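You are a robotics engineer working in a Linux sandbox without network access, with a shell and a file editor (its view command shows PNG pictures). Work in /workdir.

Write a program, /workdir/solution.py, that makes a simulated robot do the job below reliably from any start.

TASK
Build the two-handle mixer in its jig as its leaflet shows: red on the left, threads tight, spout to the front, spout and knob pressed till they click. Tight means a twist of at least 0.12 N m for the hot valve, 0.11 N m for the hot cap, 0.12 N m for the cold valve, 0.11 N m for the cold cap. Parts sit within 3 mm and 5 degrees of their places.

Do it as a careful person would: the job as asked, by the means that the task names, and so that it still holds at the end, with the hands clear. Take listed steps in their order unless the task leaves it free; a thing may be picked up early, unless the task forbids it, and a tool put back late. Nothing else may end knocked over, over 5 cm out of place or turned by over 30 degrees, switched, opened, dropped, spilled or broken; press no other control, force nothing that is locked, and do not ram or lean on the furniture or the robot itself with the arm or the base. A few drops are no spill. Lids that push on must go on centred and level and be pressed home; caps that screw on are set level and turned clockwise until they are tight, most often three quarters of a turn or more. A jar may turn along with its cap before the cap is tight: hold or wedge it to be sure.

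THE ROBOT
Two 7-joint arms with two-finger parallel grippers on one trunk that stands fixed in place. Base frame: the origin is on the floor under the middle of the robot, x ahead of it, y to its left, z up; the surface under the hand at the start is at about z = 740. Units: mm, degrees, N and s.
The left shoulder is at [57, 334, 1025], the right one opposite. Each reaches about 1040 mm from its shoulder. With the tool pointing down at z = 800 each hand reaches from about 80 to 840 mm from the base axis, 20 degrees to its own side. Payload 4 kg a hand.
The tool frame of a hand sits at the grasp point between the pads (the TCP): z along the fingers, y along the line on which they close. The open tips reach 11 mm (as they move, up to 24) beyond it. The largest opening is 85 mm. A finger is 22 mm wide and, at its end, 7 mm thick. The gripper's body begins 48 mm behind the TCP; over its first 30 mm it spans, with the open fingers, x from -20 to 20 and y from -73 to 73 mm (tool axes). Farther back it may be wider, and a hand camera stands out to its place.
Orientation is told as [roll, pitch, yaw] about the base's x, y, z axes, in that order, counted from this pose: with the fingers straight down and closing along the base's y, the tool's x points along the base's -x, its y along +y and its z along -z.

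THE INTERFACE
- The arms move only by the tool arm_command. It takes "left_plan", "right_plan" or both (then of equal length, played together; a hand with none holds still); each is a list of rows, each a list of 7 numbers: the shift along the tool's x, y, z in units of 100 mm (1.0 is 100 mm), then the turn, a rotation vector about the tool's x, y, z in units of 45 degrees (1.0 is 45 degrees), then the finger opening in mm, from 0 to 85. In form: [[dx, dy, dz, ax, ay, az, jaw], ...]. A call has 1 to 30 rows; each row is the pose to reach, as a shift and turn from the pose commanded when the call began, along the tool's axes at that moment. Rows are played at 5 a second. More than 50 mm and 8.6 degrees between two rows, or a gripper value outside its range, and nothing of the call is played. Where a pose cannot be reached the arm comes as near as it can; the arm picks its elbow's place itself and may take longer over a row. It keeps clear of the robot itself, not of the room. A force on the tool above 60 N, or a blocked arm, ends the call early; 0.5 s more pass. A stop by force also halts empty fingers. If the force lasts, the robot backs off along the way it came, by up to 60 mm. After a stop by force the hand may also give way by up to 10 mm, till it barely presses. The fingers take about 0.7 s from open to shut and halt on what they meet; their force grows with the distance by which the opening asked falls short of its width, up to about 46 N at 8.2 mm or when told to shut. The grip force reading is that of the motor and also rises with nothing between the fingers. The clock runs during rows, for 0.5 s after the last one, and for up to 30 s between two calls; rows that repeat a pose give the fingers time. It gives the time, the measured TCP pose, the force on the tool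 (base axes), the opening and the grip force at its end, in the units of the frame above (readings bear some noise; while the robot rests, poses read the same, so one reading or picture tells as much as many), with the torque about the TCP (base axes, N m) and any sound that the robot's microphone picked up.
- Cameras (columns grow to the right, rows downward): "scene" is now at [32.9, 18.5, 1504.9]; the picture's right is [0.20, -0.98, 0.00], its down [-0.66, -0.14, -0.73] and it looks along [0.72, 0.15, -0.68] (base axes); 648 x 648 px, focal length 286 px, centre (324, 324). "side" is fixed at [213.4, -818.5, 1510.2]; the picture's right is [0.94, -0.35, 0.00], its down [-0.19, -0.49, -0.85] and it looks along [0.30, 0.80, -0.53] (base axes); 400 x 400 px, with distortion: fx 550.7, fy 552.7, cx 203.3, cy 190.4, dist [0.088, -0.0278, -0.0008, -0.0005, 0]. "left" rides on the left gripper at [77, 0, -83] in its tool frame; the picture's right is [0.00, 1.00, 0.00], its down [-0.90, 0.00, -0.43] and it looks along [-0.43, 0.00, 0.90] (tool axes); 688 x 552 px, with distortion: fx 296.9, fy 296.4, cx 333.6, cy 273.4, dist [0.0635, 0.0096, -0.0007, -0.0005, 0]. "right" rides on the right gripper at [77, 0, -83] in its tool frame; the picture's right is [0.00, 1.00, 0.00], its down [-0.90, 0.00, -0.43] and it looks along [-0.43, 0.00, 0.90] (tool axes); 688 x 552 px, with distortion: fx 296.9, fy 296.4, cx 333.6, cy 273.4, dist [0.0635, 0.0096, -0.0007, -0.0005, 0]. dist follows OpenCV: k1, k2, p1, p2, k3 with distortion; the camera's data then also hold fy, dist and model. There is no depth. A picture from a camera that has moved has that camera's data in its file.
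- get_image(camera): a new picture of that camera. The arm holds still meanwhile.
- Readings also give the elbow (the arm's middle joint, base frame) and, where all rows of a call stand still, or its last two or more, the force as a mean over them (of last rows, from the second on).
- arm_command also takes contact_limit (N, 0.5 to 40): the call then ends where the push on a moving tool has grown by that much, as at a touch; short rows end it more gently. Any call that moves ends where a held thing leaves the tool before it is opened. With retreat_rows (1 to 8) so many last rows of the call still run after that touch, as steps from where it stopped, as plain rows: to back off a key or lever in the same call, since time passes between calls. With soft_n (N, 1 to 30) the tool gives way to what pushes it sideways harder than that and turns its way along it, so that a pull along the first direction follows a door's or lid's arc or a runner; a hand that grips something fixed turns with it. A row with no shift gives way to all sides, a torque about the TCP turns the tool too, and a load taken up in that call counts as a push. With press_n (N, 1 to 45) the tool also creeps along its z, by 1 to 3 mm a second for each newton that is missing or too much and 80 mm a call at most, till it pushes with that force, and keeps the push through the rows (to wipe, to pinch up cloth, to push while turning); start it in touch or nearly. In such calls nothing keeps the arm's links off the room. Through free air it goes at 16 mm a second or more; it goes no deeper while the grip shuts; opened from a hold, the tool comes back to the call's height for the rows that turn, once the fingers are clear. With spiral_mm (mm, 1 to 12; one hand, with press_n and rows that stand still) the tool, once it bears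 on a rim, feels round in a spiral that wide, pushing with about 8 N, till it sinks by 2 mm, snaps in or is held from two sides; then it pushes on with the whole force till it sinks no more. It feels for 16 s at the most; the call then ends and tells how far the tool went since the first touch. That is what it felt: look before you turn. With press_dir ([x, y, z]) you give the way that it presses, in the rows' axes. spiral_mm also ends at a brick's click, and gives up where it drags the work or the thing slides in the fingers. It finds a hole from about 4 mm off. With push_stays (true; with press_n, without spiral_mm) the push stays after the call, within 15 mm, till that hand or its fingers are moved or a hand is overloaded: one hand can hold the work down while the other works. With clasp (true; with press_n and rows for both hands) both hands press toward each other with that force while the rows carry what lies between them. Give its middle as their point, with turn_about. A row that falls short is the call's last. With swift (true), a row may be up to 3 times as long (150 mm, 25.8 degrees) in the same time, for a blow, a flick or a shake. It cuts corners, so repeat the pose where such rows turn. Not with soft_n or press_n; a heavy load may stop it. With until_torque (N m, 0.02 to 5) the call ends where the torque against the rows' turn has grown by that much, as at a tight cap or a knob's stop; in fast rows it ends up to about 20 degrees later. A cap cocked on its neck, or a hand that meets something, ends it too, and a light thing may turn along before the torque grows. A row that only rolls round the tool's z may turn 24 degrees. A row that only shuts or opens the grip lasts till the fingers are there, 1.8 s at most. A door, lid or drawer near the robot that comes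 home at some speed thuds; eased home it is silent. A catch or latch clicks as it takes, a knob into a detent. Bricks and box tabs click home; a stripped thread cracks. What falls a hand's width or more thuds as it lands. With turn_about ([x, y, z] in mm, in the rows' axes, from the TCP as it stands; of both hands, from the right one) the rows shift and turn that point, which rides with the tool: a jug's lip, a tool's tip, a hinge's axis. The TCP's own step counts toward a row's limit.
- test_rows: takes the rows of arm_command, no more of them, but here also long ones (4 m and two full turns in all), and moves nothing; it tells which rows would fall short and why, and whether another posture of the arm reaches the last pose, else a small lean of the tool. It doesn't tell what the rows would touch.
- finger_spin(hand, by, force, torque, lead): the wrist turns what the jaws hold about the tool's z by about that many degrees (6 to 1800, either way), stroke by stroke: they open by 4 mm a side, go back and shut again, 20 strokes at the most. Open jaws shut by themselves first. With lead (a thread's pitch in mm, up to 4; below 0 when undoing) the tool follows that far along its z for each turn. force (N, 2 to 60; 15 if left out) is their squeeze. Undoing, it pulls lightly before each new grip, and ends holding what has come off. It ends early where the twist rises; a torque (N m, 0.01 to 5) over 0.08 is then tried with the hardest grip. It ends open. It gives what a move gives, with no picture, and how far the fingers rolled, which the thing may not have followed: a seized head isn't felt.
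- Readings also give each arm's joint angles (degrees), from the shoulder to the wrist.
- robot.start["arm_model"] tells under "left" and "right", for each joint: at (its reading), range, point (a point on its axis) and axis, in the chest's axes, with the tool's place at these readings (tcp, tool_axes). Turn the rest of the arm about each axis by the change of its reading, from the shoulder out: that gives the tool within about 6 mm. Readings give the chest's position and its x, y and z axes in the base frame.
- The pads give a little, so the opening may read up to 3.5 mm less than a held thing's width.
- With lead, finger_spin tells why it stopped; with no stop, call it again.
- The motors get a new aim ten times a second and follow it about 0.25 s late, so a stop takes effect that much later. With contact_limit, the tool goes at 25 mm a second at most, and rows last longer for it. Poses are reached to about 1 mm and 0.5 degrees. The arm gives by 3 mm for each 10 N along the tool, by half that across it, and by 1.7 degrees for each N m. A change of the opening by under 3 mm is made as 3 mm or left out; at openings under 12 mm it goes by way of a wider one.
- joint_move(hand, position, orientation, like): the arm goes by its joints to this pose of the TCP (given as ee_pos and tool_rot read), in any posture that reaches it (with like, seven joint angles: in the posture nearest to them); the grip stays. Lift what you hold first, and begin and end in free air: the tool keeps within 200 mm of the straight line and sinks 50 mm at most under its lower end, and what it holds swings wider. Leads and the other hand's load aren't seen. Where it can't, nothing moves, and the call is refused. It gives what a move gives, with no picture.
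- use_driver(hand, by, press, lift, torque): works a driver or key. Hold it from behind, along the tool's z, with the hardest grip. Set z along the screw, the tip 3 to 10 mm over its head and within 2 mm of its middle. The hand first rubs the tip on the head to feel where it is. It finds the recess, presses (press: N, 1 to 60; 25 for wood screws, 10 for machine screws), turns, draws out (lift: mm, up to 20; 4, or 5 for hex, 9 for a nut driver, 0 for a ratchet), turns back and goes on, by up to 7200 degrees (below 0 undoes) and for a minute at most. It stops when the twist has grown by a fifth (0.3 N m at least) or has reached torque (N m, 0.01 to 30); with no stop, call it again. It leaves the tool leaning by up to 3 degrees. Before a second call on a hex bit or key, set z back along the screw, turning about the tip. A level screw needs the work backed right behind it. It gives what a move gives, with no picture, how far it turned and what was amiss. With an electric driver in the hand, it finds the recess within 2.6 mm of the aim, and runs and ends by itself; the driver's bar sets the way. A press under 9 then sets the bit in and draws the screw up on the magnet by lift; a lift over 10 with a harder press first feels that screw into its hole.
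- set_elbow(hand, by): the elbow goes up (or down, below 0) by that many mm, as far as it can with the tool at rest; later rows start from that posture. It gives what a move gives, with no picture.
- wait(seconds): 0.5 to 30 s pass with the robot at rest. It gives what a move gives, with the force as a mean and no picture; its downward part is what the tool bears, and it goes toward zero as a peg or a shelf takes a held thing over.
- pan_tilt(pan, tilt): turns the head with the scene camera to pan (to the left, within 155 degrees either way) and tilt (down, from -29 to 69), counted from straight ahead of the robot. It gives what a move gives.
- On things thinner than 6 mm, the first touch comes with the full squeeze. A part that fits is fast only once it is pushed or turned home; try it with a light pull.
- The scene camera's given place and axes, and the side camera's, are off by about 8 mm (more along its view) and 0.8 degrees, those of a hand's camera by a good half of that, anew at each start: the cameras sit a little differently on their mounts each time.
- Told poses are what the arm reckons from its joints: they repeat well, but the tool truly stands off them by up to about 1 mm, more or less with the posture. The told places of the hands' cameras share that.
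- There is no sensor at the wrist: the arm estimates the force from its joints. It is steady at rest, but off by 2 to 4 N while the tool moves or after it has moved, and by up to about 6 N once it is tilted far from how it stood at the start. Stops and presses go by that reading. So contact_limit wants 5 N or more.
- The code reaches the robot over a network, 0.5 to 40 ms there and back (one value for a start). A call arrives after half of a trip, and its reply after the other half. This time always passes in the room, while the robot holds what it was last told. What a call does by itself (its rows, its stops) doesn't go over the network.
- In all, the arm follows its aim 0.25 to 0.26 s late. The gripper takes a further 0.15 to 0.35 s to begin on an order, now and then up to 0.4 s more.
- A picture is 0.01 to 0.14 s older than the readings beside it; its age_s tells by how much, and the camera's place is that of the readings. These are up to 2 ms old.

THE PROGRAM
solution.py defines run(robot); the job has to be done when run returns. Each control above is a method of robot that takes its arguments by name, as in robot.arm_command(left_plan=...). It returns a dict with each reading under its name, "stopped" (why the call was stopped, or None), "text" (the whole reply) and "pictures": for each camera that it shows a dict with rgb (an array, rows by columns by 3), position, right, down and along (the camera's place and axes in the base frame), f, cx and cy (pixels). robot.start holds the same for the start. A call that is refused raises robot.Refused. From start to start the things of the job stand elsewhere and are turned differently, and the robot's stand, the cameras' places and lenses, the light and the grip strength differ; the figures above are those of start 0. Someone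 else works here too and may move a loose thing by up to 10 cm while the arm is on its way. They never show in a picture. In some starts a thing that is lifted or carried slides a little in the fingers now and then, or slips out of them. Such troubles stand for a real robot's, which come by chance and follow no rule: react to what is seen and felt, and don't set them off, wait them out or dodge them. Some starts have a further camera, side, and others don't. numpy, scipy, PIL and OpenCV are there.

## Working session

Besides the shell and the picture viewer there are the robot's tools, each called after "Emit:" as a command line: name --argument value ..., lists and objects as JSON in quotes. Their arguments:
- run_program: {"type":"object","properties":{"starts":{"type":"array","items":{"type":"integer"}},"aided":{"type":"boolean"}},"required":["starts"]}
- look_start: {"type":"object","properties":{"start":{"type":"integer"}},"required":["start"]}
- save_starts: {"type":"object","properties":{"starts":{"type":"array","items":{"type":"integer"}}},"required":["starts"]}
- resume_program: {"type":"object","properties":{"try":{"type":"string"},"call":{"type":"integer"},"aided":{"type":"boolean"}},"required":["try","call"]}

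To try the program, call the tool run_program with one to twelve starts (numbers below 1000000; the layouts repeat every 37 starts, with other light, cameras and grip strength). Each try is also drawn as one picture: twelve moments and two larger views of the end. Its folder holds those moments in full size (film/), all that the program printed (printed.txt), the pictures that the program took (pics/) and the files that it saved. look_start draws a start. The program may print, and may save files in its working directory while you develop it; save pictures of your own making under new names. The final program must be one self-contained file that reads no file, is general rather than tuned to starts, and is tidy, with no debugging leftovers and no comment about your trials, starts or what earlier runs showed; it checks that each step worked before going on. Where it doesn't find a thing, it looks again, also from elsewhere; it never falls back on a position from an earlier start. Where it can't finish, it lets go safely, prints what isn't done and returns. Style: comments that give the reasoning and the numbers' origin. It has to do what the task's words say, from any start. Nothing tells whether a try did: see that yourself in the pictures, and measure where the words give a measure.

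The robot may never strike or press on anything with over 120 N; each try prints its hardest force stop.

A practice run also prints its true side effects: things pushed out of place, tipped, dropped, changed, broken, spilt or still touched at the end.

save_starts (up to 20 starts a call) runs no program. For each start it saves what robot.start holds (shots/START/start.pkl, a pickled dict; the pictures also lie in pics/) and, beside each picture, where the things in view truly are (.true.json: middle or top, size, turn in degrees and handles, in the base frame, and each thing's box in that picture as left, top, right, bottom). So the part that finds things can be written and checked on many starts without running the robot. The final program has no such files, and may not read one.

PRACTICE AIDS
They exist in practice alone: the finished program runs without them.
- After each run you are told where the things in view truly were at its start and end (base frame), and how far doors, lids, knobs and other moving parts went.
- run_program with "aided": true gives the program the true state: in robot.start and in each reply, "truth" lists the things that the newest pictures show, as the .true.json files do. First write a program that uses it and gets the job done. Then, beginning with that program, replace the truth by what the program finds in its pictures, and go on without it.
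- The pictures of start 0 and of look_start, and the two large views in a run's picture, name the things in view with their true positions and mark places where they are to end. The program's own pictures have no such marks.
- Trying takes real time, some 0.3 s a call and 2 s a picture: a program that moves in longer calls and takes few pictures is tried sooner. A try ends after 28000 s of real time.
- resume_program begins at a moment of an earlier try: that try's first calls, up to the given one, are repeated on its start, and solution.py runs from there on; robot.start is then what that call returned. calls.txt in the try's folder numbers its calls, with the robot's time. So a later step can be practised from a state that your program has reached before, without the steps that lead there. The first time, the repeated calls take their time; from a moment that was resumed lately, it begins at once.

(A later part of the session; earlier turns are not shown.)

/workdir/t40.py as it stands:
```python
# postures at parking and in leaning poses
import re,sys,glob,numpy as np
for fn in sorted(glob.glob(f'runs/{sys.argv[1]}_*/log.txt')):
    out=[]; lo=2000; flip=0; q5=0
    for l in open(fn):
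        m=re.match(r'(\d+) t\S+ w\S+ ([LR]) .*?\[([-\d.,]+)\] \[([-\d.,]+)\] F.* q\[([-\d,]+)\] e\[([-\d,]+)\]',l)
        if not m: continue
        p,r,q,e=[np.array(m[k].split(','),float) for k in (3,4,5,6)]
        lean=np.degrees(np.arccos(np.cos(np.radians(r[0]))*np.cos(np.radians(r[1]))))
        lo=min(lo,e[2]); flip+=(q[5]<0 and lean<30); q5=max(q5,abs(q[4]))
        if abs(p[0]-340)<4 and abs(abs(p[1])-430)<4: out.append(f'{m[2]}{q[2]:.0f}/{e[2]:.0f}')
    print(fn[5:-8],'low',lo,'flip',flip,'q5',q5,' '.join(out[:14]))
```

```bash
cd /workdir && for s in 3 5 6 32 4 10 15 17 21; do echo "== $s"; grep "^# \(DROP\|[a-z ]*: \|unwind\|plan .* False\|Stopped\)" runs/030_start$s/log.txt | sed 's/  */ /g; s/^# //' | grep -v "slipped out" | uniq -c | sed 's/^ *1 //; s/^ *//' | cut -c1-90 | tr '\n' '|'; echo; done
```

```text
== 3
DROP hot valve 5 19 [-95.5 27.7 125.5]|DROP handle 13 17 [ 3.2 68.8 165.6]|DROP handle 1 8 [ 36.2 -131. 89.8]|DROP hot cap 2 23 [-34.2 320.6 112.2]|DROP knob 10 17 [ 29.4 -143.5 162.9]|DROP spout 18 20 [ -4.9 -7.4 259. ]|plan spout False left 5.3 [636.8 109.8 763.8] 93 lean 20 20|plan spout False left 5.8 [645.1 115.2 761.8] 92 lean 20 20|spout: something is in the fingers' way|spout: the spout isn't where it was|plan spout False left 7.3 [643.4 115.2 762.2] 95 lean 20 20|spout: something is in the fingers' way|2 spout: the hands can't get at the spout|plan spout False left 5.7 [645. 115.3 761.7] 92 lean 20 20|spout: something is in the fingers' way|Stopped: gave up on the spout.|unwind left|
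== 5
DROP cold valve 3 15 [ -59.6 -135. 124. ]|plan cold valve False right 7.5 [716.3 -65.8 763. ] 89 lean 23 10|DROP shroud 4 22 [-99.6 243.1 176.9]|DROP handle 3 9 [ 24.6 161. 141.3]|DROP cold cap 7 13 [ -40.7 -196.4 147.3]|cold cap: a call was refused: row 1 steps farther than a row can; nothing moved|plan knob False right 4.9 [ 749. -185.7 758.6] 90 lean 10 0|DROP ring 21 27 [ 5.8 68.4 182. ]|ring: the ring isn't where it was|2 ring: the hands can't get at the ring|plan ring False right 6.6 [905.5 -69. 755.5] 31 lean 39 70|ring: the ring has been moved|ring: the ring isn't where it was|ring: the hands can't get at the ring|plan ring False right 4.8 [903.8 5.7 772.2] 91 lean 40 40|ring: the ring isn't between the fingers|Stopped: gave up on the ring.|
== 6
DROP shroud 20 29 [-31.8 111.2 175.7]|cold handle: the cold handle is askew|DROP hot cap 7 22 [-19.9 293.8 136.6]|plan hot cap False left 8.0 [567.9 171.9 757.4] 180 lean 30 60|hot cap: the left arm stopped: out of reach|unwind left|DROP cold cap 19 22 [-10.6 -88.8 157.3]|DROP knob 6 12 [ 30.8 -172.1 148.5]|knob: the knob isn't on its seat|6 knob: the knob isn't where it was|Stopped: gave up on the knob.|
== 32
DROP cold valve 8 14 [-30.9 -92.4 121.7]|hot shroud: the hot shroud isn't where it was|DROP handle 11 15 [ 7.7 -96.6 167.3]|DROP hot cap 12 12 [ -2.7 53.4 162.7]|DROP cold cap 1 12 [ -65.8 -293.1 82.8]|DROP rod 7 7 [ 31. -4.8 173.3]|DROP ring 16 26 [ 4.7 164.3 171.6]|DROP spout 5 17 [130.8 146. 259.4]|5 spout: the spout wasn't found|
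== 4
DROP hot valve 12 18 [-27.7 73.4 123.4]|DROP shroud 11 14 [-35.9 98.3 185.6]|hot shroud: the shroud isn't between the fingers|3 hot shroud: the hot shroud isn't where it was|hot shroud: the hands can't get at the hot shroud|2 hot shroud: the hot shroud isn't where it was|Stopped: gave up on the hot shroud.|
== 10
DROP hot valve 4 30 [ -0.8 291.9 124.1]|DROP cold valve 18 26 [-19.2 -78.3 121.7]|DROP rod 7 7 [ 30.5 -4.4 171.5]|DROP spout 9 21 [ 92.4 101.6 260.6]|unwind left|4 spout: the spout wasn't found|
== 15
DROP hot valve 16 23 [-62.7 40.5 117.3]|DROP shroud 3 22 [-144.8 192.7 138.3]|plan cold shroud False left 5.4 [473.5 292.6 759. ] 180 lean 50 40|DROP shroud 9 22 [-172.7 142.7 66. ]|plan cold shroud False left 5.7 [540.2 158.7 759.4] 180 lean 50 40|DROP handle 14 18 [ 4.7 77.3 167.4]|cold handle: the cold handle isn't where it was|cold handle: the cold handle won't go in|DROP cold cap 11 13 [ -15.6 -100. 157.4]|plan cold cap False left 8.5 [552.7 -54.6 747.1] 180 lean 20 70|cold cap: the cold cap won't go in|unwind right|
== 17
cold handle: the cold handle is askew|DROP cold cap 3 13 [ -63.3 -294.3 124.3]|DROP rod 3 11 [ 102.6 -124.1 156. ]|7 rod: the hands can't get at the rod|Stopped: gave up on the rod.|
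== 21
DROP cold valve 1 1 [ -63.3 -142.4 77.4]|DROP shroud 21 28 [ -7.5 104. 175.4]|plan hot shroud False left 5.7 [652.7 160.8 770.5] 180 lean 40 50|unwind left|DROP shroud 8 14 [ -35.3 -143.3 175.7]|2 cold handle: the cold handle isn't on its seat|DROP hot cap 11 16 [-53. 141.7 143.3]|
```

```bash
cd /workdir && for s in 3 5 32 10 15 21; do echo -n "$s: "; grep "^# hold knob\|^#   press\|^# spout [lr]\|^# measure knob" runs/030_start$s/log.txt | sed 's/  */ /g; s/^# //' | awk '/press/{gsub(/[][]/," "); printf "%s/%s%s ", $2,$8,($9=="True"?"*":""); next} /measure/{gsub(/[][]/," "); printf "(m %s %s %s) ", $3,$6,$7; next} {printf "[%s] ", $0}'; echo; done; python t40.py 030 | cut -c1-60
```

```text
3: (m 1.7 -0. 0.) [hold knob left 3.3 0.0 lean 10] 12/-0.3 15/-0.4 18/-0.5 21/-1.5* (m 0.6 0.3 0.1) 
5: (m 1.2 2.3 2.9) [hold knob left 4.0 2.5 lean 14] 12/-0.5 15/-0.5 18/-1. 21/-0.7 24/-1.8* (m 0.4 0.5 -0.2) 
32: (m 0.8 2.2 -3.5) [hold knob left 3.8 2.7 lean 18] 12/-0.6 15/-1.6* (m -0.2 -0.2 -0.) 
10: (m 1.0 0.2 -0.2) [hold knob left 3.0 0.2 lean 5] 12/-0.4 15/-0.3 18/-1.5* (m 0.1 0.1 0.3) 
15: (m 2.8 0.2 -0.3) [hold knob left 3.5 0.2 lean 15] 12/-0.6 15/-1.4* (m 0.5 -0. -0.6) [spout left -36 10] 12/-0.4 15/-0.4 18/-0.5 21/-0.5 24/-0.7 27/-3.3* (m -0.1 0.1 -0.6) 
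21: (m 3.5 0.1 -3.8) [hold knob left 3.3 2.5 lean 9] 12/-0.4 15/-0.4 18/-1.7* (m 0.2 -0.2 -0.2) [spout left -29 5] 12/-0.8 15/-1.4* (m 0.2 -0.4 -0.2) 
030_start10 low 1103.0 flip 0 q5 110.0 L-41/1444 R12/1445 R1
030_start15 low 1096.0 flip 1 q5 175.0 L-2/1445 R-3/1445 R-3
030_start17 low 1188.0 flip 0 q5 70.0 L6/1445 R-1/1445 R-1/1
030_start21 low 1120.0 flip 4 q5 174.0 L5/1445 R-22/1445 R-2
030_start3 low 1130.0 flip 3 q5 112.0 L-22/1445 R-10/1445 R-
030_start32 low 1046.0 flip 0 q5 80.0 L2/1445 R-4/1445 R-4/1
030_start4 low 1139.0 flip 0 q5 95.0 L-9/1445 R-32/1445 R-32
030_start5 low 1013.0 flip 5 q5 73.0 L-2/1445 R1/1445 R1/144
030_start6 low 997.0 flip 1 q5 173.0 L6/1445 R39/1445 R39/14
```

```bash
cd /workdir && ls && wc -l src/*.py zdev.py && cat mk.sh lg.sh sh.sh && ls runs | tail -20
```

```text
crop.py
dev.py
dry.py
e1.py
e2.py
ed.py
ex1.py
ex2.py
ex3.py
ex4.py
lg.sh
lib0.py
meas.py
mk.sh
p1.py
p2.py
p3.py
pics
runs
sh.sh
shots
solution.py
src
start0
t1.py
t10.py
t11.py
t12.py
t13.py
t14.py
t15.py
t16.py
t17.py
t18.py
t19.py
t2.py
t20.py
t21.py
t22.py
t23.py
t24.py
t25.py
t26.py
t27.py
t28.py
t29.py
t2g.py
t3.py
t30.py
t31.py
t32.py
t33.py
t34.py
t35.py
t36.py
t37.py
t38.py
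t39.py
t4.py
t40.py
t41.py
t42.py
t43.py
t5.py
t6.py
t7.py
t8.py
t9.py
tools_truth.py
tp.py
v
zdev.py
   326 src/a_base.py
   327 src/b_vision.py
   240 src/c_arm.py
   213 src/d_scene.py
   172 src/e_search.py
   195 src/f_plan.py
   153 src/g_steps.py
   593 src/h_job.py
    67 zdev.py
  2286 total
#!/bin/bash
cat src/[a-h]_*.py zdev.py > solution.py
if [ -n "$1" ]; then echo "_RESUME=('/workdir/runs/$1/tape.pkl',$2)" >> solution.py; fi
python -c "import ast;ast.parse(open('solution.py').read())"
#!/bin/bash
# lg.sh run first last: the calls of a try (first may be a pattern; then last is a count of lines)
if [[ $2 =~ ^[0-9]+$ ]]; then awk -v a=$2 -v b=$3 '/^[0-9]/{n=$1} n>=a && n<=b' runs/$1/log.txt; else grep -m1 -B${4:-0} -A$3 "$2" runs/$1/log.txt; fi | grep -v "get_image\|^##" | sed "s/ q\[.*\] e\[[^]]*\]//; s/ w[0-9]* / /; s/ t[0-9.]* / /; s/arm_c/c/; s/{'contact_limit': 8.0}/feel/; s/{'until_torque': 0.35}/tq/; s/{'press_n': \([0-9]*\)}/P\1/; s/(\(left\|right\) hand)//; s/the force on the tool changed.*/touch/; s/the torque grew.*/torque/; s/stopped in //; s/; the commanded.*//; s/  */ /g" | cut -c1-170
#!/bin/bash
# compact view of the prints of a try
grep '^#' runs/$1/log.txt | grep -v "scores\|before\|stroke [0-9]*  " | sed 's/stopped in row \([0-9]*\).*the torque.*am[a-z]*/STOP\1/; s/ \[[0-9. -]*\]$//; s/  */ /g' | cut -c3-130
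022_start32
022_start5
022_start6
022_start9
023_start9
024_start9
025_start9
026_start9
027_start9
028_start9
029_start9
030_start10
030_start15
030_start17
030_start21
030_start3
030_start32
030_start4
030_start5
030_start6
```

```bash
cd /workdir && cat src/a_base.py
```

```text
import itertools
from contextlib import suppress
from functools import cache, cached_property
from typing import NamedTuple

import cv2
import numpy as np
from scipy import ndimage
from scipy.optimize import least_squares
from scipy.spatial import cKDTree

# ------------------------------------------------------------------------------------------
# Geometry. Millimetres and degrees; a pose is a 4 x 4 matrix.
# ------------------------------------------------------------------------------------------
X, Y, Z = np.eye(3)


def unit(v):
    return v / (np.linalg.norm(v, axis=-1, keepdims=True) + 1e-12)


def shifted(x=0.0, y=0.0, z=0.0):
    pose = np.eye(4)
    pose[:3, 3] = x, y, z
    return pose


def turned(axis, degrees=1.0):
    """The turn by the rotation vector axis * degrees."""
    pose = np.eye(4)
    pose[:3, :3] = cv2.Rodrigues(np.radians(np.asarray(axis, float) * degrees))[0]
    return pose


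def turned_about(point, axis, degrees=1.0):
    return shifted(*point) @ turned(axis, degrees) @ shifted(*-np.asarray(point))


def rotation_vector(pose):
    return np.degrees(cv2.Rodrigues(np.ascontiguousarray(pose[:3, :3]))[0].ravel())


def apply(pose, points):
    return np.asarray(points) @ pose[:3, :3].T + pose[:3, 3]


def angle(a, b):
    return np.degrees(np.arccos(min(max(a @ b / np.sqrt((a @ a) * (b @ b)), -1.0), 1.0)))


def swing(a, b):
    """The shortest turn that takes direction a to direction b."""
    return turned(unit(np.cross(a, b)), angle(a, b))


def heading(v):
    return np.degrees(np.arctan2(v[1], v[0]))


def wrap(degrees, period=360.0):
    return (degrees + period / 2) % period - period / 2


def tilt(pose):
    return angle(pose[:3, 2], Z)


inv = np.linalg.inv

# ------------------------------------------------------------------------------------------
# Shapes. The sizes were measured in close pictures taken with a calibrated hand camera.
# ------------------------------------------------------------------------------------------
# PLAIN has no colour to go by; VAGUE has no edge sharp enough to fit either.
CHROME, BRASS, RED, BLUE, WHITE, WOOD, HOLE, LETTER, PLAIN, VAGUE = range(10)


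def lathe(profile, material, place=np.eye(4), facets=36):
    """Rings of a turned solid. A profile point is (r, z) or (r, z, material from here on);
    r < 0 stands for a hexagon with that distance to its flats."""
    phi = np.arange(facets) * 360.0 / facets
    circle = np.stack([np.cos(np.radians(phi)), np.sin(np.radians(phi)), 0 * phi], 1)
    hexagon = circle / np.cos(np.radians(wrap(phi, 60)))[:, None]
    rings, materials = [], []
    for r, z, *change in profile:
        material = change[0] if change else material
        rings.append(apply(place, (circle * r if r >= 0 else hexagon * -r) + z * Z))
        materials.append(material)
    return rings, materials


def block(depth, width, bottom, top, material, corner=0.0, place=np.eye(4), hollow=0.0):
    """Rings of a box, with its upright corners rounded; the middle of its top may be left out."""
    half = np.array([depth, width]) / 2
    corners = half * [[1, -1], [1, 1], [-1, 1], [-1, -1], [1, -1]]
    line = np.vstack([np.linspace(a, b, int(np.linalg.norm(b - a) / 4), endpoint=False)
                      for a, b in zip(corners, corners[1:])])
    if corner:
        core = np.clip(line, corner - half, half - corner)
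        line = core + corner * unit(line - core)
    rings = [apply(place, np.c_[line * scale, np.full(len(line), z)])
             for scale, z in ((hollow, bottom), (1, bottom), (1, top), (hollow, top))]
    return rings, [material] * 4


class Shape:
    """A surface made of sheets of rings: its faces, its possible edges and its voxels."""

    VOXEL = 0.8

    def __init__(self, *sheets, opaque=True):
        faces, edges, self.grids, self.opaque = [], [], [], opaque
        for rings, materials in sheets:
            grid, paint = [rings[0]], []
            for a, b, material in zip(rings, rings[1:], materials):
                steps = int(np.ceil(np.linalg.norm(b - a, axis=1).max() / 3))
                grid += list(np.linspace(a, b, steps + 1)[1:])
                paint += [material] * steps
            grid = np.array(grid)
            self.grids.append(grid)
            ahead = np.roll(grid, -1, 1)
            area = np.cross(ahead[:-1] - grid[1:], ahead[1:] - grid[:-1]) / 2
            normal = unit(area)
            paint = np.broadcast_to(np.array(paint)[:, None, None], normal.shape[:2] + (1,))
            middle = (grid[1:] + grid[:-1] + ahead[1:] + ahead[:-1]) / 4
            faces.append(np.dstack([middle, area, paint]).reshape(-1, 7))
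            # Each edge with its ends, its two faces and their materials: round, then along.
            edges.append(np.dstack([grid[1:-1], ahead[1:-1], normal[:-1], normal[1:],
                                    paint[:-1], paint[1:]]).reshape(-1, 14))
            edges.append(np.dstack([grid[:-1], grid[1:], np.roll(normal, 1, 1), normal,
                                    paint, paint]).reshape(-1, 14))
        faces, edges = np.vstack(faces), np.vstack(edges)
        self.points, self.paint = faces[:, :3], faces[:, 6].astype(int)
        self.normals, self.areas = unit(faces[:, 3:6]), np.linalg.norm(faces[:, 3:6], axis=1)
        edges = edges[(edges[:, 12:] != VAGUE).any(1)]
        self.edge_points = (edges[:, :3] + edges[:, 3:6]) / 2
        self.edge_steps = edges[:, 3:6] - edges[:, :3]
        self.edge_faces = edges[:, 6:12].reshape(-1, 2, 3)
        self.creased = ((self.edge_faces.prod(1).sum(1) < np.cos(np.radians(25)))
                        | (edges[:, 12] != edges[:, 13]) & (edges[:, 13] != LETTER))
        vertices = np.vstack([grid.reshape(-1, 3) for grid in self.grids])
        self.low, self.high = vertices.min(0), vertices.max(0)
        self.centre = (self.low + self.high) / 2
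        self.radius = np.linalg.norm(vertices - self.centre, axis=1).max()
        # One vertex for each 2.5 mm cell is dense enough to test clearances.
        self.cloud = vertices[np.unique(np.round(vertices / 2.5), axis=0, return_index=True)[1]]
        self.sample = self.cloud[np.linspace(0, len(self.cloud) - 1, 48).astype(int)]

    @cached_property
    def voxels(self):
        solid = np.zeros(((self.high - self.low) / self.VOXEL).astype(int) + 4, bool)
        for grid in self.grids:
            closed = np.concatenate([grid, grid[:, :1]], 1).astype(np.float32)
            dense = cv2.resize(closed, None, fx=8, fy=6).reshape(-1, 3)
            solid[tuple(((dense - self.low) / self.VOXEL + 1.5).astype(int).T)] = True
        return ndimage.binary_fill_holes(solid)

    def hides(self, points, eye):
        """Which of the points (in the shape's frame) this solid hides from the eye."""
        ray = unit(eye - points)
        with np.errstate(divide="ignore", invalid="ignore"):
            ends = np.stack([(self.low - points) / ray, (self.high - points) / ray])
        enter, leave = np.maximum(ends.min(0).max(1), 0.5), ends.max(0).min(1)
        hidden = (leave > enter) & self.opaque
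        if hidden.any():
            steps = np.linspace(enter[hidden], leave[hidden], int(min(self.radius, 40)) + 10)
            cells = (points[hidden] + steps[..., None] * ray[hidden] - self.low) / self.VOXEL + 1.5
            hidden[hidden] = self.voxels[tuple(cells.astype(int).T)].any(1)
        return hidden

    def outline(self, eye):
        """Indices of the edges that show from the eye: creases and the silhouette."""
        facing = np.einsum("nij,nj->ni", self.edge_faces, eye - self.edge_points) > 0
        drawn = np.flatnonzero((facing[:, 0] != facing[:, 1]) | (facing[:, 0] & self.creased))
        lifted = self.edge_points[drawn] + 1.2 * unit(self.edge_faces[drawn].sum(1))
        return drawn[~self.hides(lifted, eye)]


def valve_shape(colour):
    return Shape(lathe([(0, 0), (8, 0), (9, 1), (9, 12), (-11, 12), (-11, 21, colour), (-11, 32),
                        (6.5, 32), (6.5, 37.7), (3.8, 37.7, BRASS), (3.8, 57), (2.6, 57),
                        (2.6, 66.2), (1.8, 67), (0, 67)], BRASS))


def cap_shape(colour):
    return Shape(lathe([(0, 0), (3.3, 0, colour), (12, 0), (12, 13), (10.6, 15), (4, 15, LETTER),
                        (0, 15)], HOLE))


def handle_shape():
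    hub = lathe([(4.3, 1.2), (5.5, 0), (11, 0), (11, 20), (5.5, 20), (4.3, 18.8), (4.3, 1.2)],
                CHROME)
    arm = [(0, 9), (3.5, 9)] + [(5.5 * np.sin(phi), 23.5 - 5.5 * np.cos(phi))
                                for phi in np.linspace(0.69, np.pi, 9)]
    return Shape(hub, *(lathe(arm, CHROME, shifted(z=10) @ turned(Z, spin) @ turned(Y, 90), 16)
                        for spin in (0, 90, 180, 270)))


def spout_shape():
    """Spigot, collar and riser on the z axis; a half circle towards x; the nozzle."""
    rings, materials = lathe([(0, 0), (8, 0), (9, 1), (9, 26, CHROME), (16, 26), (16, 29),
                              (9, 37), (9, 113)], BRASS, facets=24)
    tube = rings[-1]
    rings += [apply(turned_about((45, 0, 113), Y, bend), tube) for bend in range(6, 181, 6)]
    nozzle, _ = lathe([(9, 118), (10.7, 118), (10.7, 133), (0, 133)], CHROME,
                      turned_about((45, 0, 113), Y, 180), 24)
    rings += nozzle
    return Shape((rings, materials + [CHROME] * (len(rings) - len(materials))))


def tube(x, y, outer, inner, bottom, top, material):
    return lathe([(inner, bottom), (outer, bottom), (outer, top), (inner, top), (inner, bottom)],
                 material, shifted(x, y))


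TABLE_TOP = 740.0
# The work frame lies on the board's top, under the spout's hub; x points to the back.
BOARD_LOW, BOARD_HIGH = np.array([-120.0, -340.0]), np.array([200.0, 340.0])
BOARD_THICKNESS = 10.0
PORT_Y, PORT_TOP, PLATE_TOP, HUB_TOP = 51.0, 70.0, 56.0, 86.0
GUIDE_X, GUIDE_TOP = 34.0, 63.0
HOT_HOLDER, COLD_HOLDER = (-65.0, 140.0), (-65.0, -140.0)
ROD_STAND, SPOUT_STAND = (130.0, -150.0), (140.0, 140.0)


def fixture_shapes():
    """What is fixed to the board: the body in its jig, and the parts' wooden holders."""
    def socket(x, y, outer, mouth, bore, top, material, sides):
        return lathe([(0, 38), (outer, 38, sides), (outer, top, material), (mouth, top, VAGUE),
                      (bore, top - mouth + bore), (bore, 40), (0, 40)], VAGUE, shifted(x, y))

    sheets = {
        "hot port": socket(0, PORT_Y, 14.5, 10.6, 9.5, PORT_TOP, BRASS, BRASS),
        "cold port": socket(0, -PORT_Y, 14.5, 10.6, 9.5, PORT_TOP, BRASS, BRASS),
        "hot holder": tube(*HOT_HOLDER, 17, 9.5, 0, 13, WOOD),
        "cold holder": tube(*COLD_HOLDER, 17, 9.5, 0, 13, WOOD),
        "rod stand": tube(*ROD_STAND, 10, 3, 0, 24, WOOD),
        "spout stand": tube(*SPOUT_STAND, 17, 9.5, 0, 24, WOOD),
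        "hub": socket(0, 0, 16, 10.7, 9.5, HUB_TOP, CHROME, VAGUE),
        "guide": socket(GUIDE_X, 0, 8, 4, 3.3, GUIDE_TOP, CHROME, VAGUE),
        "jig": block(50, 170, 0, 36, WOOD),
        "plate": block(51, 159, 36, PLATE_TOP, VAGUE, corner=14),
        "hot peg": tube(25, 160, 3.5, 0.1, 0, 12, VAGUE),
        "cold peg": tube(25, -160, 3.5, 0.1, 0, 12, VAGUE),
    }
    return {name: Shape(sheet) for name, sheet in sheets.items()}


SHAPES = {
    "hot valve": valve_shape(RED),
    "cold valve": valve_shape(BLUE),
    "shroud": Shape(lathe([(19.5, 0), (21.7, 0), (19, 32.3), (16, 38), (7, 38), (7, 36), (15, 36),
                           (17, 32), (19.5, 0)], CHROME)),
    "handle": handle_shape(),
    "hot cap": cap_shape(RED),
    "cold cap": cap_shape(BLUE),
    "rod": Shape(lathe([(0, 0), (2.5, 0), (2.5, 81), (5, 81), (5, 85), (2.5, 85), (2.5, 94),
                        (1.5, 95), (0, 95)], CHROME, facets=20)),
    "knob": Shape(lathe([(0, 10), (2.8, 10), (2.8, 0), (7.5, 0), (7.5, 15.5), (4, 20), (0, 20)],
                        WHITE, facets=24)),
    "ring": Shape(lathe([(16.8, 1), (17.8, 0), (21, 0), (21, 16), (17.8, 16), (16.8, 15),
                         (16.8, 1)], CHROME, facets=48)),
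    "spout": spout_shape(),
}
FIXTURES = fixture_shapes()
BOARD = Shape(block(*BOARD_HIGH - BOARD_LOW, -BOARD_THICKNESS, 0, PLAIN, hollow=0.99,
                    place=shifted(*(BOARD_LOW + BOARD_HIGH) / 2)), opaque=False)
# The leaflet, 420 mm wide, leans back behind the board, up to 60 mm off its middle.
LEAFLET = np.array([(222 + 0.6 * z, y, z) for y in range(-270, 271, 10) for z in range(0, 270, 10)])


class Thing:
    """A shape at a pose. Its tag stays the same wherever it is put."""

    def __init__(self, kind, pose, shape=None, tag=None):
        self.kind, self.pose, self.shape = kind, pose, shape or SHAPES[kind]
        self.tag = tag or object()

    def at(self, pose):
        return Thing(self.kind, pose, self.shape, self.tag)

    @property
    def centre(self):
        return apply(self.pose, self.shape.centre)

    @property
    def cloud(self):
        return apply(self.pose, self.shape.cloud)

    @property
    def sample(self):
        return apply(self.pose, self.shape.sample)


# ------------------------------------------------------------------------------------------
# The hand, in its tool frame, as measured in pictures taken by the other hand.
# ------------------------------------------------------------------------------------------
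CAMERA_IN_TOOL = np.array([77.0, 0.0, -83.0])
PAD_HALF_WIDTH, PAD_LENGTH = 11.0, 37.0


def tip_reach(opening):
    """How far the tips stand beyond the TCP: the fingers swing on 57 mm links, which gives
    the stated 11 mm when open and 24 mm when nearly shut."""
    return np.sqrt(57.15 ** 2 - (opening / 2 - 5.4) ** 2) - 32.5


def hand_boxes(opening):
    """The hand as boxes [low, high] for y >= 0; the other half is their mirror image."""
    y, tip = opening / 2, tip_reach(opening)
    return np.array([
        [(-11, y, tip - 38), (11, y + 7, tip)],                     # pad
        [(-9, y + 7, tip - 38), (9, y + 14.5, tip - 6)],            # finger behind the pad
        [(-14, y + 1, tip - 54), (14, y + 31, tip - 38)],           # knuckle
        [(-18, y * 0.7, -48), (18, min(y + 43, 76), tip - 54)],     # links
        [(-20, 0, -100), (20, min(y + 56, 76), -48)],               # palm
        [(-42, 0, -350), (42, 42, -98)],                            # wrist
        [(-56, 0, -120), (-30, 20, -83)],                           # plug
        [(30, 0, -128), (98, 14, -83)],                             # camera and its bracket
        [(30, 0, -168), (80, 47, -136)],                            # the arm's sensor head
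    ], float)


def both_halves(boxes):
    mirrored = boxes.copy()
    mirrored[:, :, 1] = -boxes[:, ::-1, 1]
    return np.concatenate([boxes, mirrored])
```

```bash
cd /workdir && cat src/b_vision.py
```

```text
# ------------------------------------------------------------------------------------------
# Vision. Chrome mirrors whatever is near, so things are known by their edges: a shape is laid
# over several pictures at once, and colour only tells the painted parts from each other.
# ------------------------------------------------------------------------------------------
DIRECTIONS = 8     # edge directions that the search tells apart
SEARCH_STEP = 2.0  # and the places


def screened(points, eye, things):
    """Which of the points the things hide from the eye."""
    hidden = np.zeros(len(points), bool)
    if len(points):
        rays = unit(eye - points)
        for thing in things:
            aside = np.linalg.norm(np.cross(thing.centre - points, rays), axis=1)
            if aside.min() < thing.shape.radius:
                local = inv(thing.pose)
                hidden |= thing.shape.hides(apply(local, points + 1.5 * rays), apply(local, eye))
    return hidden


class View:
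    """A picture from a hand's camera, or from the head's if no arm is given."""

    def __init__(self, picture, arm=None):
        self.arm = arm
        self.tool, self.opening = (arm.pose, arm.gap) if arm else (None, None)
        self.rgb = np.ascontiguousarray(picture["rgb"])
        self.size = np.array(self.rgb.shape[1::-1])
        self.focal = np.array([picture["f"], picture.get("fy", picture["f"])])
        self.middle = np.array([picture["cx"], picture["cy"]]) - 0.5  # told from a pixel's corner
        self.distortion = picture.get("dist", np.zeros(5))
        self.told = shifted(*picture["position"])
        self.told[:3, :3] = np.stack([picture[axis] for axis in ("right", "down", "along")], 1)

    @property
    def camera(self):
        return self.told @ self.arm.mount if self.arm else self.told

    def pixels(self, points):
        """Where points given in the camera's frame show."""
        k1, k2, p1, p2, _ = self.distortion
        depth = np.maximum(points[..., 2], 1.0)
        x, y = np.clip(points[..., 0] / depth, -3, 3), np.clip(points[..., 1] / depth, -3, 3)
        r2 = x * x + y * y
        grow = 1 + k1 * r2 + k2 * r2 * r2
        return self.middle + self.focal * np.stack(
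            [x * grow + 2 * p1 * x * y + p2 * (r2 + 2 * x * x),
             y * grow + 2 * p2 * x * y + p1 * (r2 + 2 * y * y)], -1)

    def project(self, points):
        return self.pixels(apply(inv(self.camera), points))

    def shows(self, points, margin=None):
        """Which points lie in the picture and not behind the hand."""
        uv = self.project(points)
        border = 6 + (margin or 0)
        inside = ((uv > border) & (uv < self.size - 1 - border)).all(-1)
        to_tool = inv(self.tool)
        eye = apply(to_tool, self.camera[:3, 3])
        rays = apply(to_tool, points) - eye + 1e-9
        margin = self.arm.mount_doubt if margin is None else margin
        for low, high in both_halves(hand_boxes(self.opening)[:5]):
            ends = np.stack([(low - margin - eye) / rays, (high + margin - eye) / rays])
            enter, leave = ends.min(0).max(-1), ends.max(0).min(-1)
            inside &= ~((enter < leave) & (enter < 1) & (leave > 0))
        return inside

    @cached_property
    def image(self):
        """The square root evens out the contrast between shadow and light."""
        roots = cv2.GaussianBlur(np.sqrt(self.rgb.astype(np.float32) + 4), (0, 0), 0.8)
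        return (1024 * roots).astype(np.int16)

    def gradient(self):
        """Size and direction of the colour gradient."""
        smooth = cv2.GaussianBlur(self.image.astype(np.float32), (0, 0), 0.6)
        gx, gy = (cv2.Sobel(smooth, -1, *order) / 8 for order in ((1, 0), (0, 1)))
        xx, yy, xy = (np.einsum("ijk,ijk->ij", a, b) for a, b in ((gx, gx), (gy, gy), (gx, gy)))
        size = np.sqrt((xx + yy + np.hypot(xx - yy, 2 * xy)) / 2)
        return size, np.arctan2(2 * xy, xx - yy) / 2

    @cached_property
    def grain(self):
        """Most of a picture is bare board or table, so the median gradient is its noise."""
        return max(float(np.median(self.gradient()[0][:self.size[1] // 2])), 38.0)

    @cached_property
    def edges(self):
        """Thin edges, from 0 (grain, soft shadows) to 255 (sharp and clear)."""
        size, direction = self.gradient()
        u, v = np.meshgrid(*(np.arange(n, dtype=np.float32) for n in self.size))
        du, dv = np.cos(direction), np.sin(direction)
        beside = {k: cv2.remap(size, u + k * du, v + k * dv, cv2.INTER_LINEAR)
                  for k in (-3, -1, 1, 3)}
        height = (size - np.minimum(beside[-3], beside[3])) / self.grain
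        crest = (size >= beside[-1]) & (size > beside[1])
        return (255 * crest * np.clip((height - 1.5) / 3, 0, 1)).astype(np.uint8)

    @cached_property
    def edge_maps(self):
        """For each direction, how near an edge of about that direction is, from 0 to 255.
        The slack is what SEARCH_STEP makes in pixels on the table."""
        slack = SEARCH_STEP * 0.8 * self.focal[0] / (self.camera[2, 3] - TABLE_TOP)
        slack = np.clip(slack, 1.5, 3.5)
        reach = np.arange(-int(2 * slack), int(2 * slack) + 1)
        maps, direction = [], self.gradient()[1]
        for k in range(DIRECTIONS):
            agree = np.cos(direction - k * np.pi / DIRECTIONS) ** 2
            found = (self.edges * np.clip((agree - 0.72) / 0.2, 0, 1)).astype(np.uint8)
            for axis in (0, 1):
                fading = [cv2.convertScaleAbs(found, alpha=np.exp(-0.5 * (d / slack) ** 2))
                          for d in reach]
                found = np.max([np.roll(image, d, axis) for image, d in zip(fading, reach)], 0)
            maps.append(found)
        return np.array(maps)

    @cached_property
    def paints(self):
        """For each pixel, one bit for each material whose colour it has. Colours are logarithms
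        of red and blue over green, less the board's, which takes out the light's and the camera's
        cast. So measured, the table and the knob lie at (0.1, -0.2), wood at (0.3, -0.5), brass
        at (0.35, -1.2), red at (1.3, -0.3) and blue at (-0.5, 0.5); the limits lie between."""
        r, g, b = cv2.split(np.log((cv2.GaussianBlur(self.rgb, (0, 0), 0.8) + np.float32(3))
                                   / (self.arm.board_colour + 3).astype(np.float32)))
        x, y = r - g, b - g
        red = x + 0.45 * y > 0.25
        blue = (y > 0.2) | ((y > 0.03) & (y + 0.6 * x > 0.09))
        grey = ~red & ~blue & (y > -0.36)
        # A cap's white letter is a thin stroke in which even the weakest channel is bright.
        weakest = np.log(self.rgb.min(2) + np.float32(10))
        stroke = cv2.morphologyEx(weakest, cv2.MORPH_TOPHAT, np.ones((11, 11))) > 0.5
        letter = ndimage.maximum_filter(stroke, 9)
        maps = {HOLE: ~letter, LETTER: letter, CHROME: grey, RED: red, BLUE: blue,
                BRASS: ~red & (y < -0.55), WOOD: ~red & (y < -0.3) & (y > -0.8),
                WHITE: grey & (y < -0.07) & (g > -0.45)}
        return sum(found.astype(np.uint8) << material for material, found in maps.items())

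    def strangeness(self, known, points):
        """How many edges that the known things don't account for lie round each point: their
        length in a square of 30 mm, in units of its side."""
        edges = self.edges.copy()
        for thing in known:
            cloud = apply(inv(self.camera) @ thing.pose, thing.shape.cloud)
            uv = self.pixels(cloud[cloud[:, 2] > 30]).astype(np.int32)
            for u, v in uv[((uv > -5) & (uv < self.size + 5)).all(1)].tolist():
                cv2.circle(edges, (u, v), 4, 0, -1)
        total = cv2.integral(edges) / 255
        half = 15 * self.focal[0] / np.linalg.norm(points - self.camera[:3, 3], axis=1)[:, None]
        (u0, v0), (u1, v1) = (np.clip(self.project(points) + d, 0, self.size).astype(int).T
                              for d in (-half, half))
        return (total[v1, u1] - total[v0, u1] - total[v1, u0] + total[v0, u0]) / (2 * half[:, 0])

    def sample(self, image, uv):
        u, v = np.clip(np.round(uv), 0, self.size - 1).astype(int).T
        return image[v.T, u.T]

    def hidden(self, points, others):
        return ~self.shows(points) | screened(points, self.camera[:3, 3], others)

    def outline(self, thing, others=()):
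        """The thing's visible edge points (in its own frame), their pixels, the edges' normals
        in the picture, and their lengths in pixels."""
        shape = thing.shape
        drawn = shape.outline(apply(inv(thing.pose), self.camera[:3, 3]))
        drawn = drawn[~self.hidden(apply(thing.pose, shape.edge_points[drawn]), others)]
        points = shape.edge_points[drawn]
        to_camera = inv(self.camera) @ thing.pose
        uv = self.pixels(apply(to_camera, points))
        step = 2 * (self.pixels(apply(to_camera, points + shape.edge_steps[drawn] / 2)) - uv)
        return points, uv, unit(step[:, ::-1] * [-1, 1]), np.linalg.norm(step, axis=1)

    def nearest_edges(self, uv, normals, reach):
        """For each pixel the offset along its normal to the likeliest edge within reach, and
        how clear (0 to 1) that edge is."""
        offsets = np.arange(-reach - 3, reach + 3.01, 0.5)
        lines = uv[:, None] + offsets[:, None] * normals[:, None]
        along = (normals[:, ::-1] * [-1, 1])[:, None]
        rows = [cv2.remap(self.image, (lines + k * along).astype(np.float32), None,
                          cv2.INTER_CUBIC, borderMode=cv2.BORDER_REPLICATE).astype(np.float32)
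                for k in (-1.5, 0, 1.5)]
        profile = sum(rows) / 3
        slope = np.linalg.norm(profile[:, 2:] - profile[:, :-2], axis=2)
        sideways = np.linalg.norm(rows[2] - rows[0], axis=2)[:, 5:-5] / 3
        left, mid, right = slope[:, 3:-5], slope[:, 4:-4], slope[:, 5:-3]
        height = (mid - np.minimum(slope[:, :-8], slope[:, 8:])) / self.grain
        clear = (np.clip((height - 1.0) / 3, 0, 1) * (mid >= left) * (mid > right)
                 * np.clip(2 - 3.5 * sideways / (mid + 1e-6), 0, 1))
        offsets = offsets[5:-5] + 0.25 * (left - right) / np.minimum(left - 2 * mid + right, -1e-6)
        pick = np.argmax(clear * mid ** 0.3 * np.exp(-np.minimum((offsets / reach) ** 2, 9)), 1)
        index = np.arange(len(uv))
        return offsets[index, pick], clear[index, pick]


def solve(things, views, to_camera, x, spread, reaches, update, others):
    """Edge fit of parameters x, which are expected within the spread of 0. The things are given
    in one frame, which to_camera(x, view) takes to a camera's and update(x) to the base's.
    Each round looks for edges within a shorter reach."""
    spread = np.asarray(spread, float)
    for reach in reaches:
        pairs, frame = [], update(x)
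        for thing, view in itertools.product(things, views):
            placed = thing.at(frame @ thing.pose)
            points, uv, normals, length = view.outline(
                placed, [other for other in others if other.tag is not thing.tag])
            if len(points):
                offset, clear = view.nearest_edges(uv, normals, reach)
                pairs.append((view, apply(thing.pose, points), uv + offset[:, None] * normals,
                              normals, clear * np.minimum(length, 5) / 5))
        if not pairs:
            break

        def misses(x):
            return np.concatenate([
                ((view.pixels(apply(to_camera(x, view), points)) - edge) * normals).sum(1)
                for view, points, edge, normals, _ in pairs])

        trust = np.concatenate([pair[-1] for pair in pairs])
        miss = misses(x)
        slopes = np.stack([(misses(x + 0.01 * e) - miss) / 0.01 for e in np.eye(len(x))], 1)
        step = np.zeros(len(x))
        for _ in range(6):  # reweighted least squares: stray edges lose their say
            weight = trust / (1 + ((miss + slopes @ step) / (0.3 * reach)) ** 2)
            step = -np.linalg.solve(slopes.T * weight @ slopes + np.diag(spread ** -2),
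                                    slopes.T @ (weight * miss) + x / spread ** 2)
        x = x + step
    update(x)
    return x


def refine(thing, views, others=(), spread=(5, 5, 5, 10, 10, 10), reaches=(4, 3, 2, 1.5, 1.5),
           axes=np.eye(4)):
    """The thing moved to where it fits the pictures best. spread is how far it may be off,
    along and about the given axes through its centre."""
    pivot = axes.copy()
    pivot[:3, 3] = thing.centre
    rest = inv(pivot) @ thing.pose
    to_view = {view: inv(view.camera) for view in views}

    def pose(x):
        return pivot @ shifted(*x[:3]) @ turned(x[3:]) @ rest

    x = solve([thing.at(np.eye(4))], views, lambda x, view: to_view[view] @ pose(x), np.zeros(6),
              spread, reaches, pose, others)
    return thing.at(pose(x))


def agreement(thing, views, others=()):
    """The share of the thing's visible outline that has an edge under it."""
    others = [other for other in others if other.tag is not thing.tag]
    found = total = 0.0
    for view in views:
        points, uv, normals, length = view.outline(thing, others)
        if len(points):
            offset, clear = view.nearest_edges(uv, normals, 2.0)
            found += length @ (clear * np.exp(-np.minimum((offset / 1.3) ** 2, 9)))
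            total += length.sum()
    return found / max(total, 40.0)  # under 40 pixels of outline prove little


def likeness(thing, views, others=()):
    """The agreement of the outline, lessened by the share of the surface that is off colour."""
    others = [other for other in others if other.tag is not thing.tag]
    right = []
    for view in views:
        eye = apply(inv(thing.pose), view.camera[:3, 3]) - thing.shape.centre
        _, _, faces, paint = sketch(thing.shape, tuple(np.round(8 * unit(eye))))
        faces = apply(thing.pose, faces)
        seen = ~view.hidden(faces, others)
        u, v = np.round(view.project(faces[seen])).astype(int).T
        right += list(view.paints[v, u] >> paint[seen] & 1)
    return agreement(thing, views, others) * sum(right) / max(len(right), 4)


@cache
def sketch(shape, direction):
    """A few points of the outline as seen from a direction, the edges' ways there, and a few
    points of the surface with their paint."""
    eye = shape.centre + 250 * unit(np.array(direction))
    drawn = shape.outline(eye)
    facing = (shape.normals * unit(eye - shape.points)).sum(1)
    faces = np.flatnonzero((facing > 0.3) & (shape.paint < PLAIN))
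    faces = faces[~shape.hides(shape.points[faces] + 1.2 * shape.normals[faces], eye)]
    length = np.linalg.norm(np.cross(shape.edge_steps[drawn], unit(eye - shape.centre)), axis=1)

    def spread(indices, weights, count):
        total = np.cumsum(weights)
        return indices[np.searchsorted(total, (np.arange(count) + 0.5) / count * total[-1])]

    area, paint = (facing * shape.areas)[faces], shape.paint[faces]
    drawn = spread(drawn, length, 64)
    faces = spread(faces, area / np.bincount(paint, area)[paint], 24)  # each paint counts alike
    return shape.edge_points[drawn], shape.edge_steps[drawn], shape.points[faces], shape.paint[faces]


def slide(shape, poses, views, reach):
    """Slide the shape over the table from each pose, by up to reach either way.
    Returns each pose's best score and that pose moved to its best place."""
    steps = np.arange(-reach, reach + 0.1, SEARCH_STEP)
    shifts = np.stack(np.meshgrid(steps, steps, [0.0]), -1).reshape(-1, 3)
    centre = apply(poses[0], shape.centre)
    edge_score = paint_score = 0.0
    for view in views:
        width, area = view.size[0], view.size.prod()
        to_camera = inv(view.camera) @ poses
        eyes = np.round(8 * unit(inv(to_camera)[:, :3, 3] - shape.centre))
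        points, ways, faces, paint = map(np.array, zip(*(sketch(shape, tuple(eye)) for eye in eyes)))
        uv, ahead, face_uv = (
            view.pixels(local @ to_camera[:, :3, :3].transpose(0, 2, 1) + to_camera[:, None, :3, 3])
            for local in (points, points + ways / 2, faces))
        way = ahead - uv
        sector = np.round(np.arctan2(way[..., 0], -way[..., 1]) / np.pi * DIRECTIONS) % DIRECTIONS
        moves = (np.round(view.project(centre + shifts) - view.project(centre)) @ (1, width))

        def slid(maps, pixels, layer=0):
            index = (layer * area + np.round(pixels) @ (1, width)).astype(np.int32)
            return maps.take(index[..., None] + moves.astype(np.int32), mode="clip")

        edge_score += slid(view.edge_maps, uv, sector).mean(1) / 255 / len(views)
        right = slid(view.paints, face_uv) >> paint[..., None].astype(np.uint8) & 1
        paint_score += right.mean(1) / len(views)
    score = edge_score * paint_score ** 2
    best = poses.copy()
    best[:, :3, 3] += shifts[score.argmax(1)]
    return score.max(1), best
```

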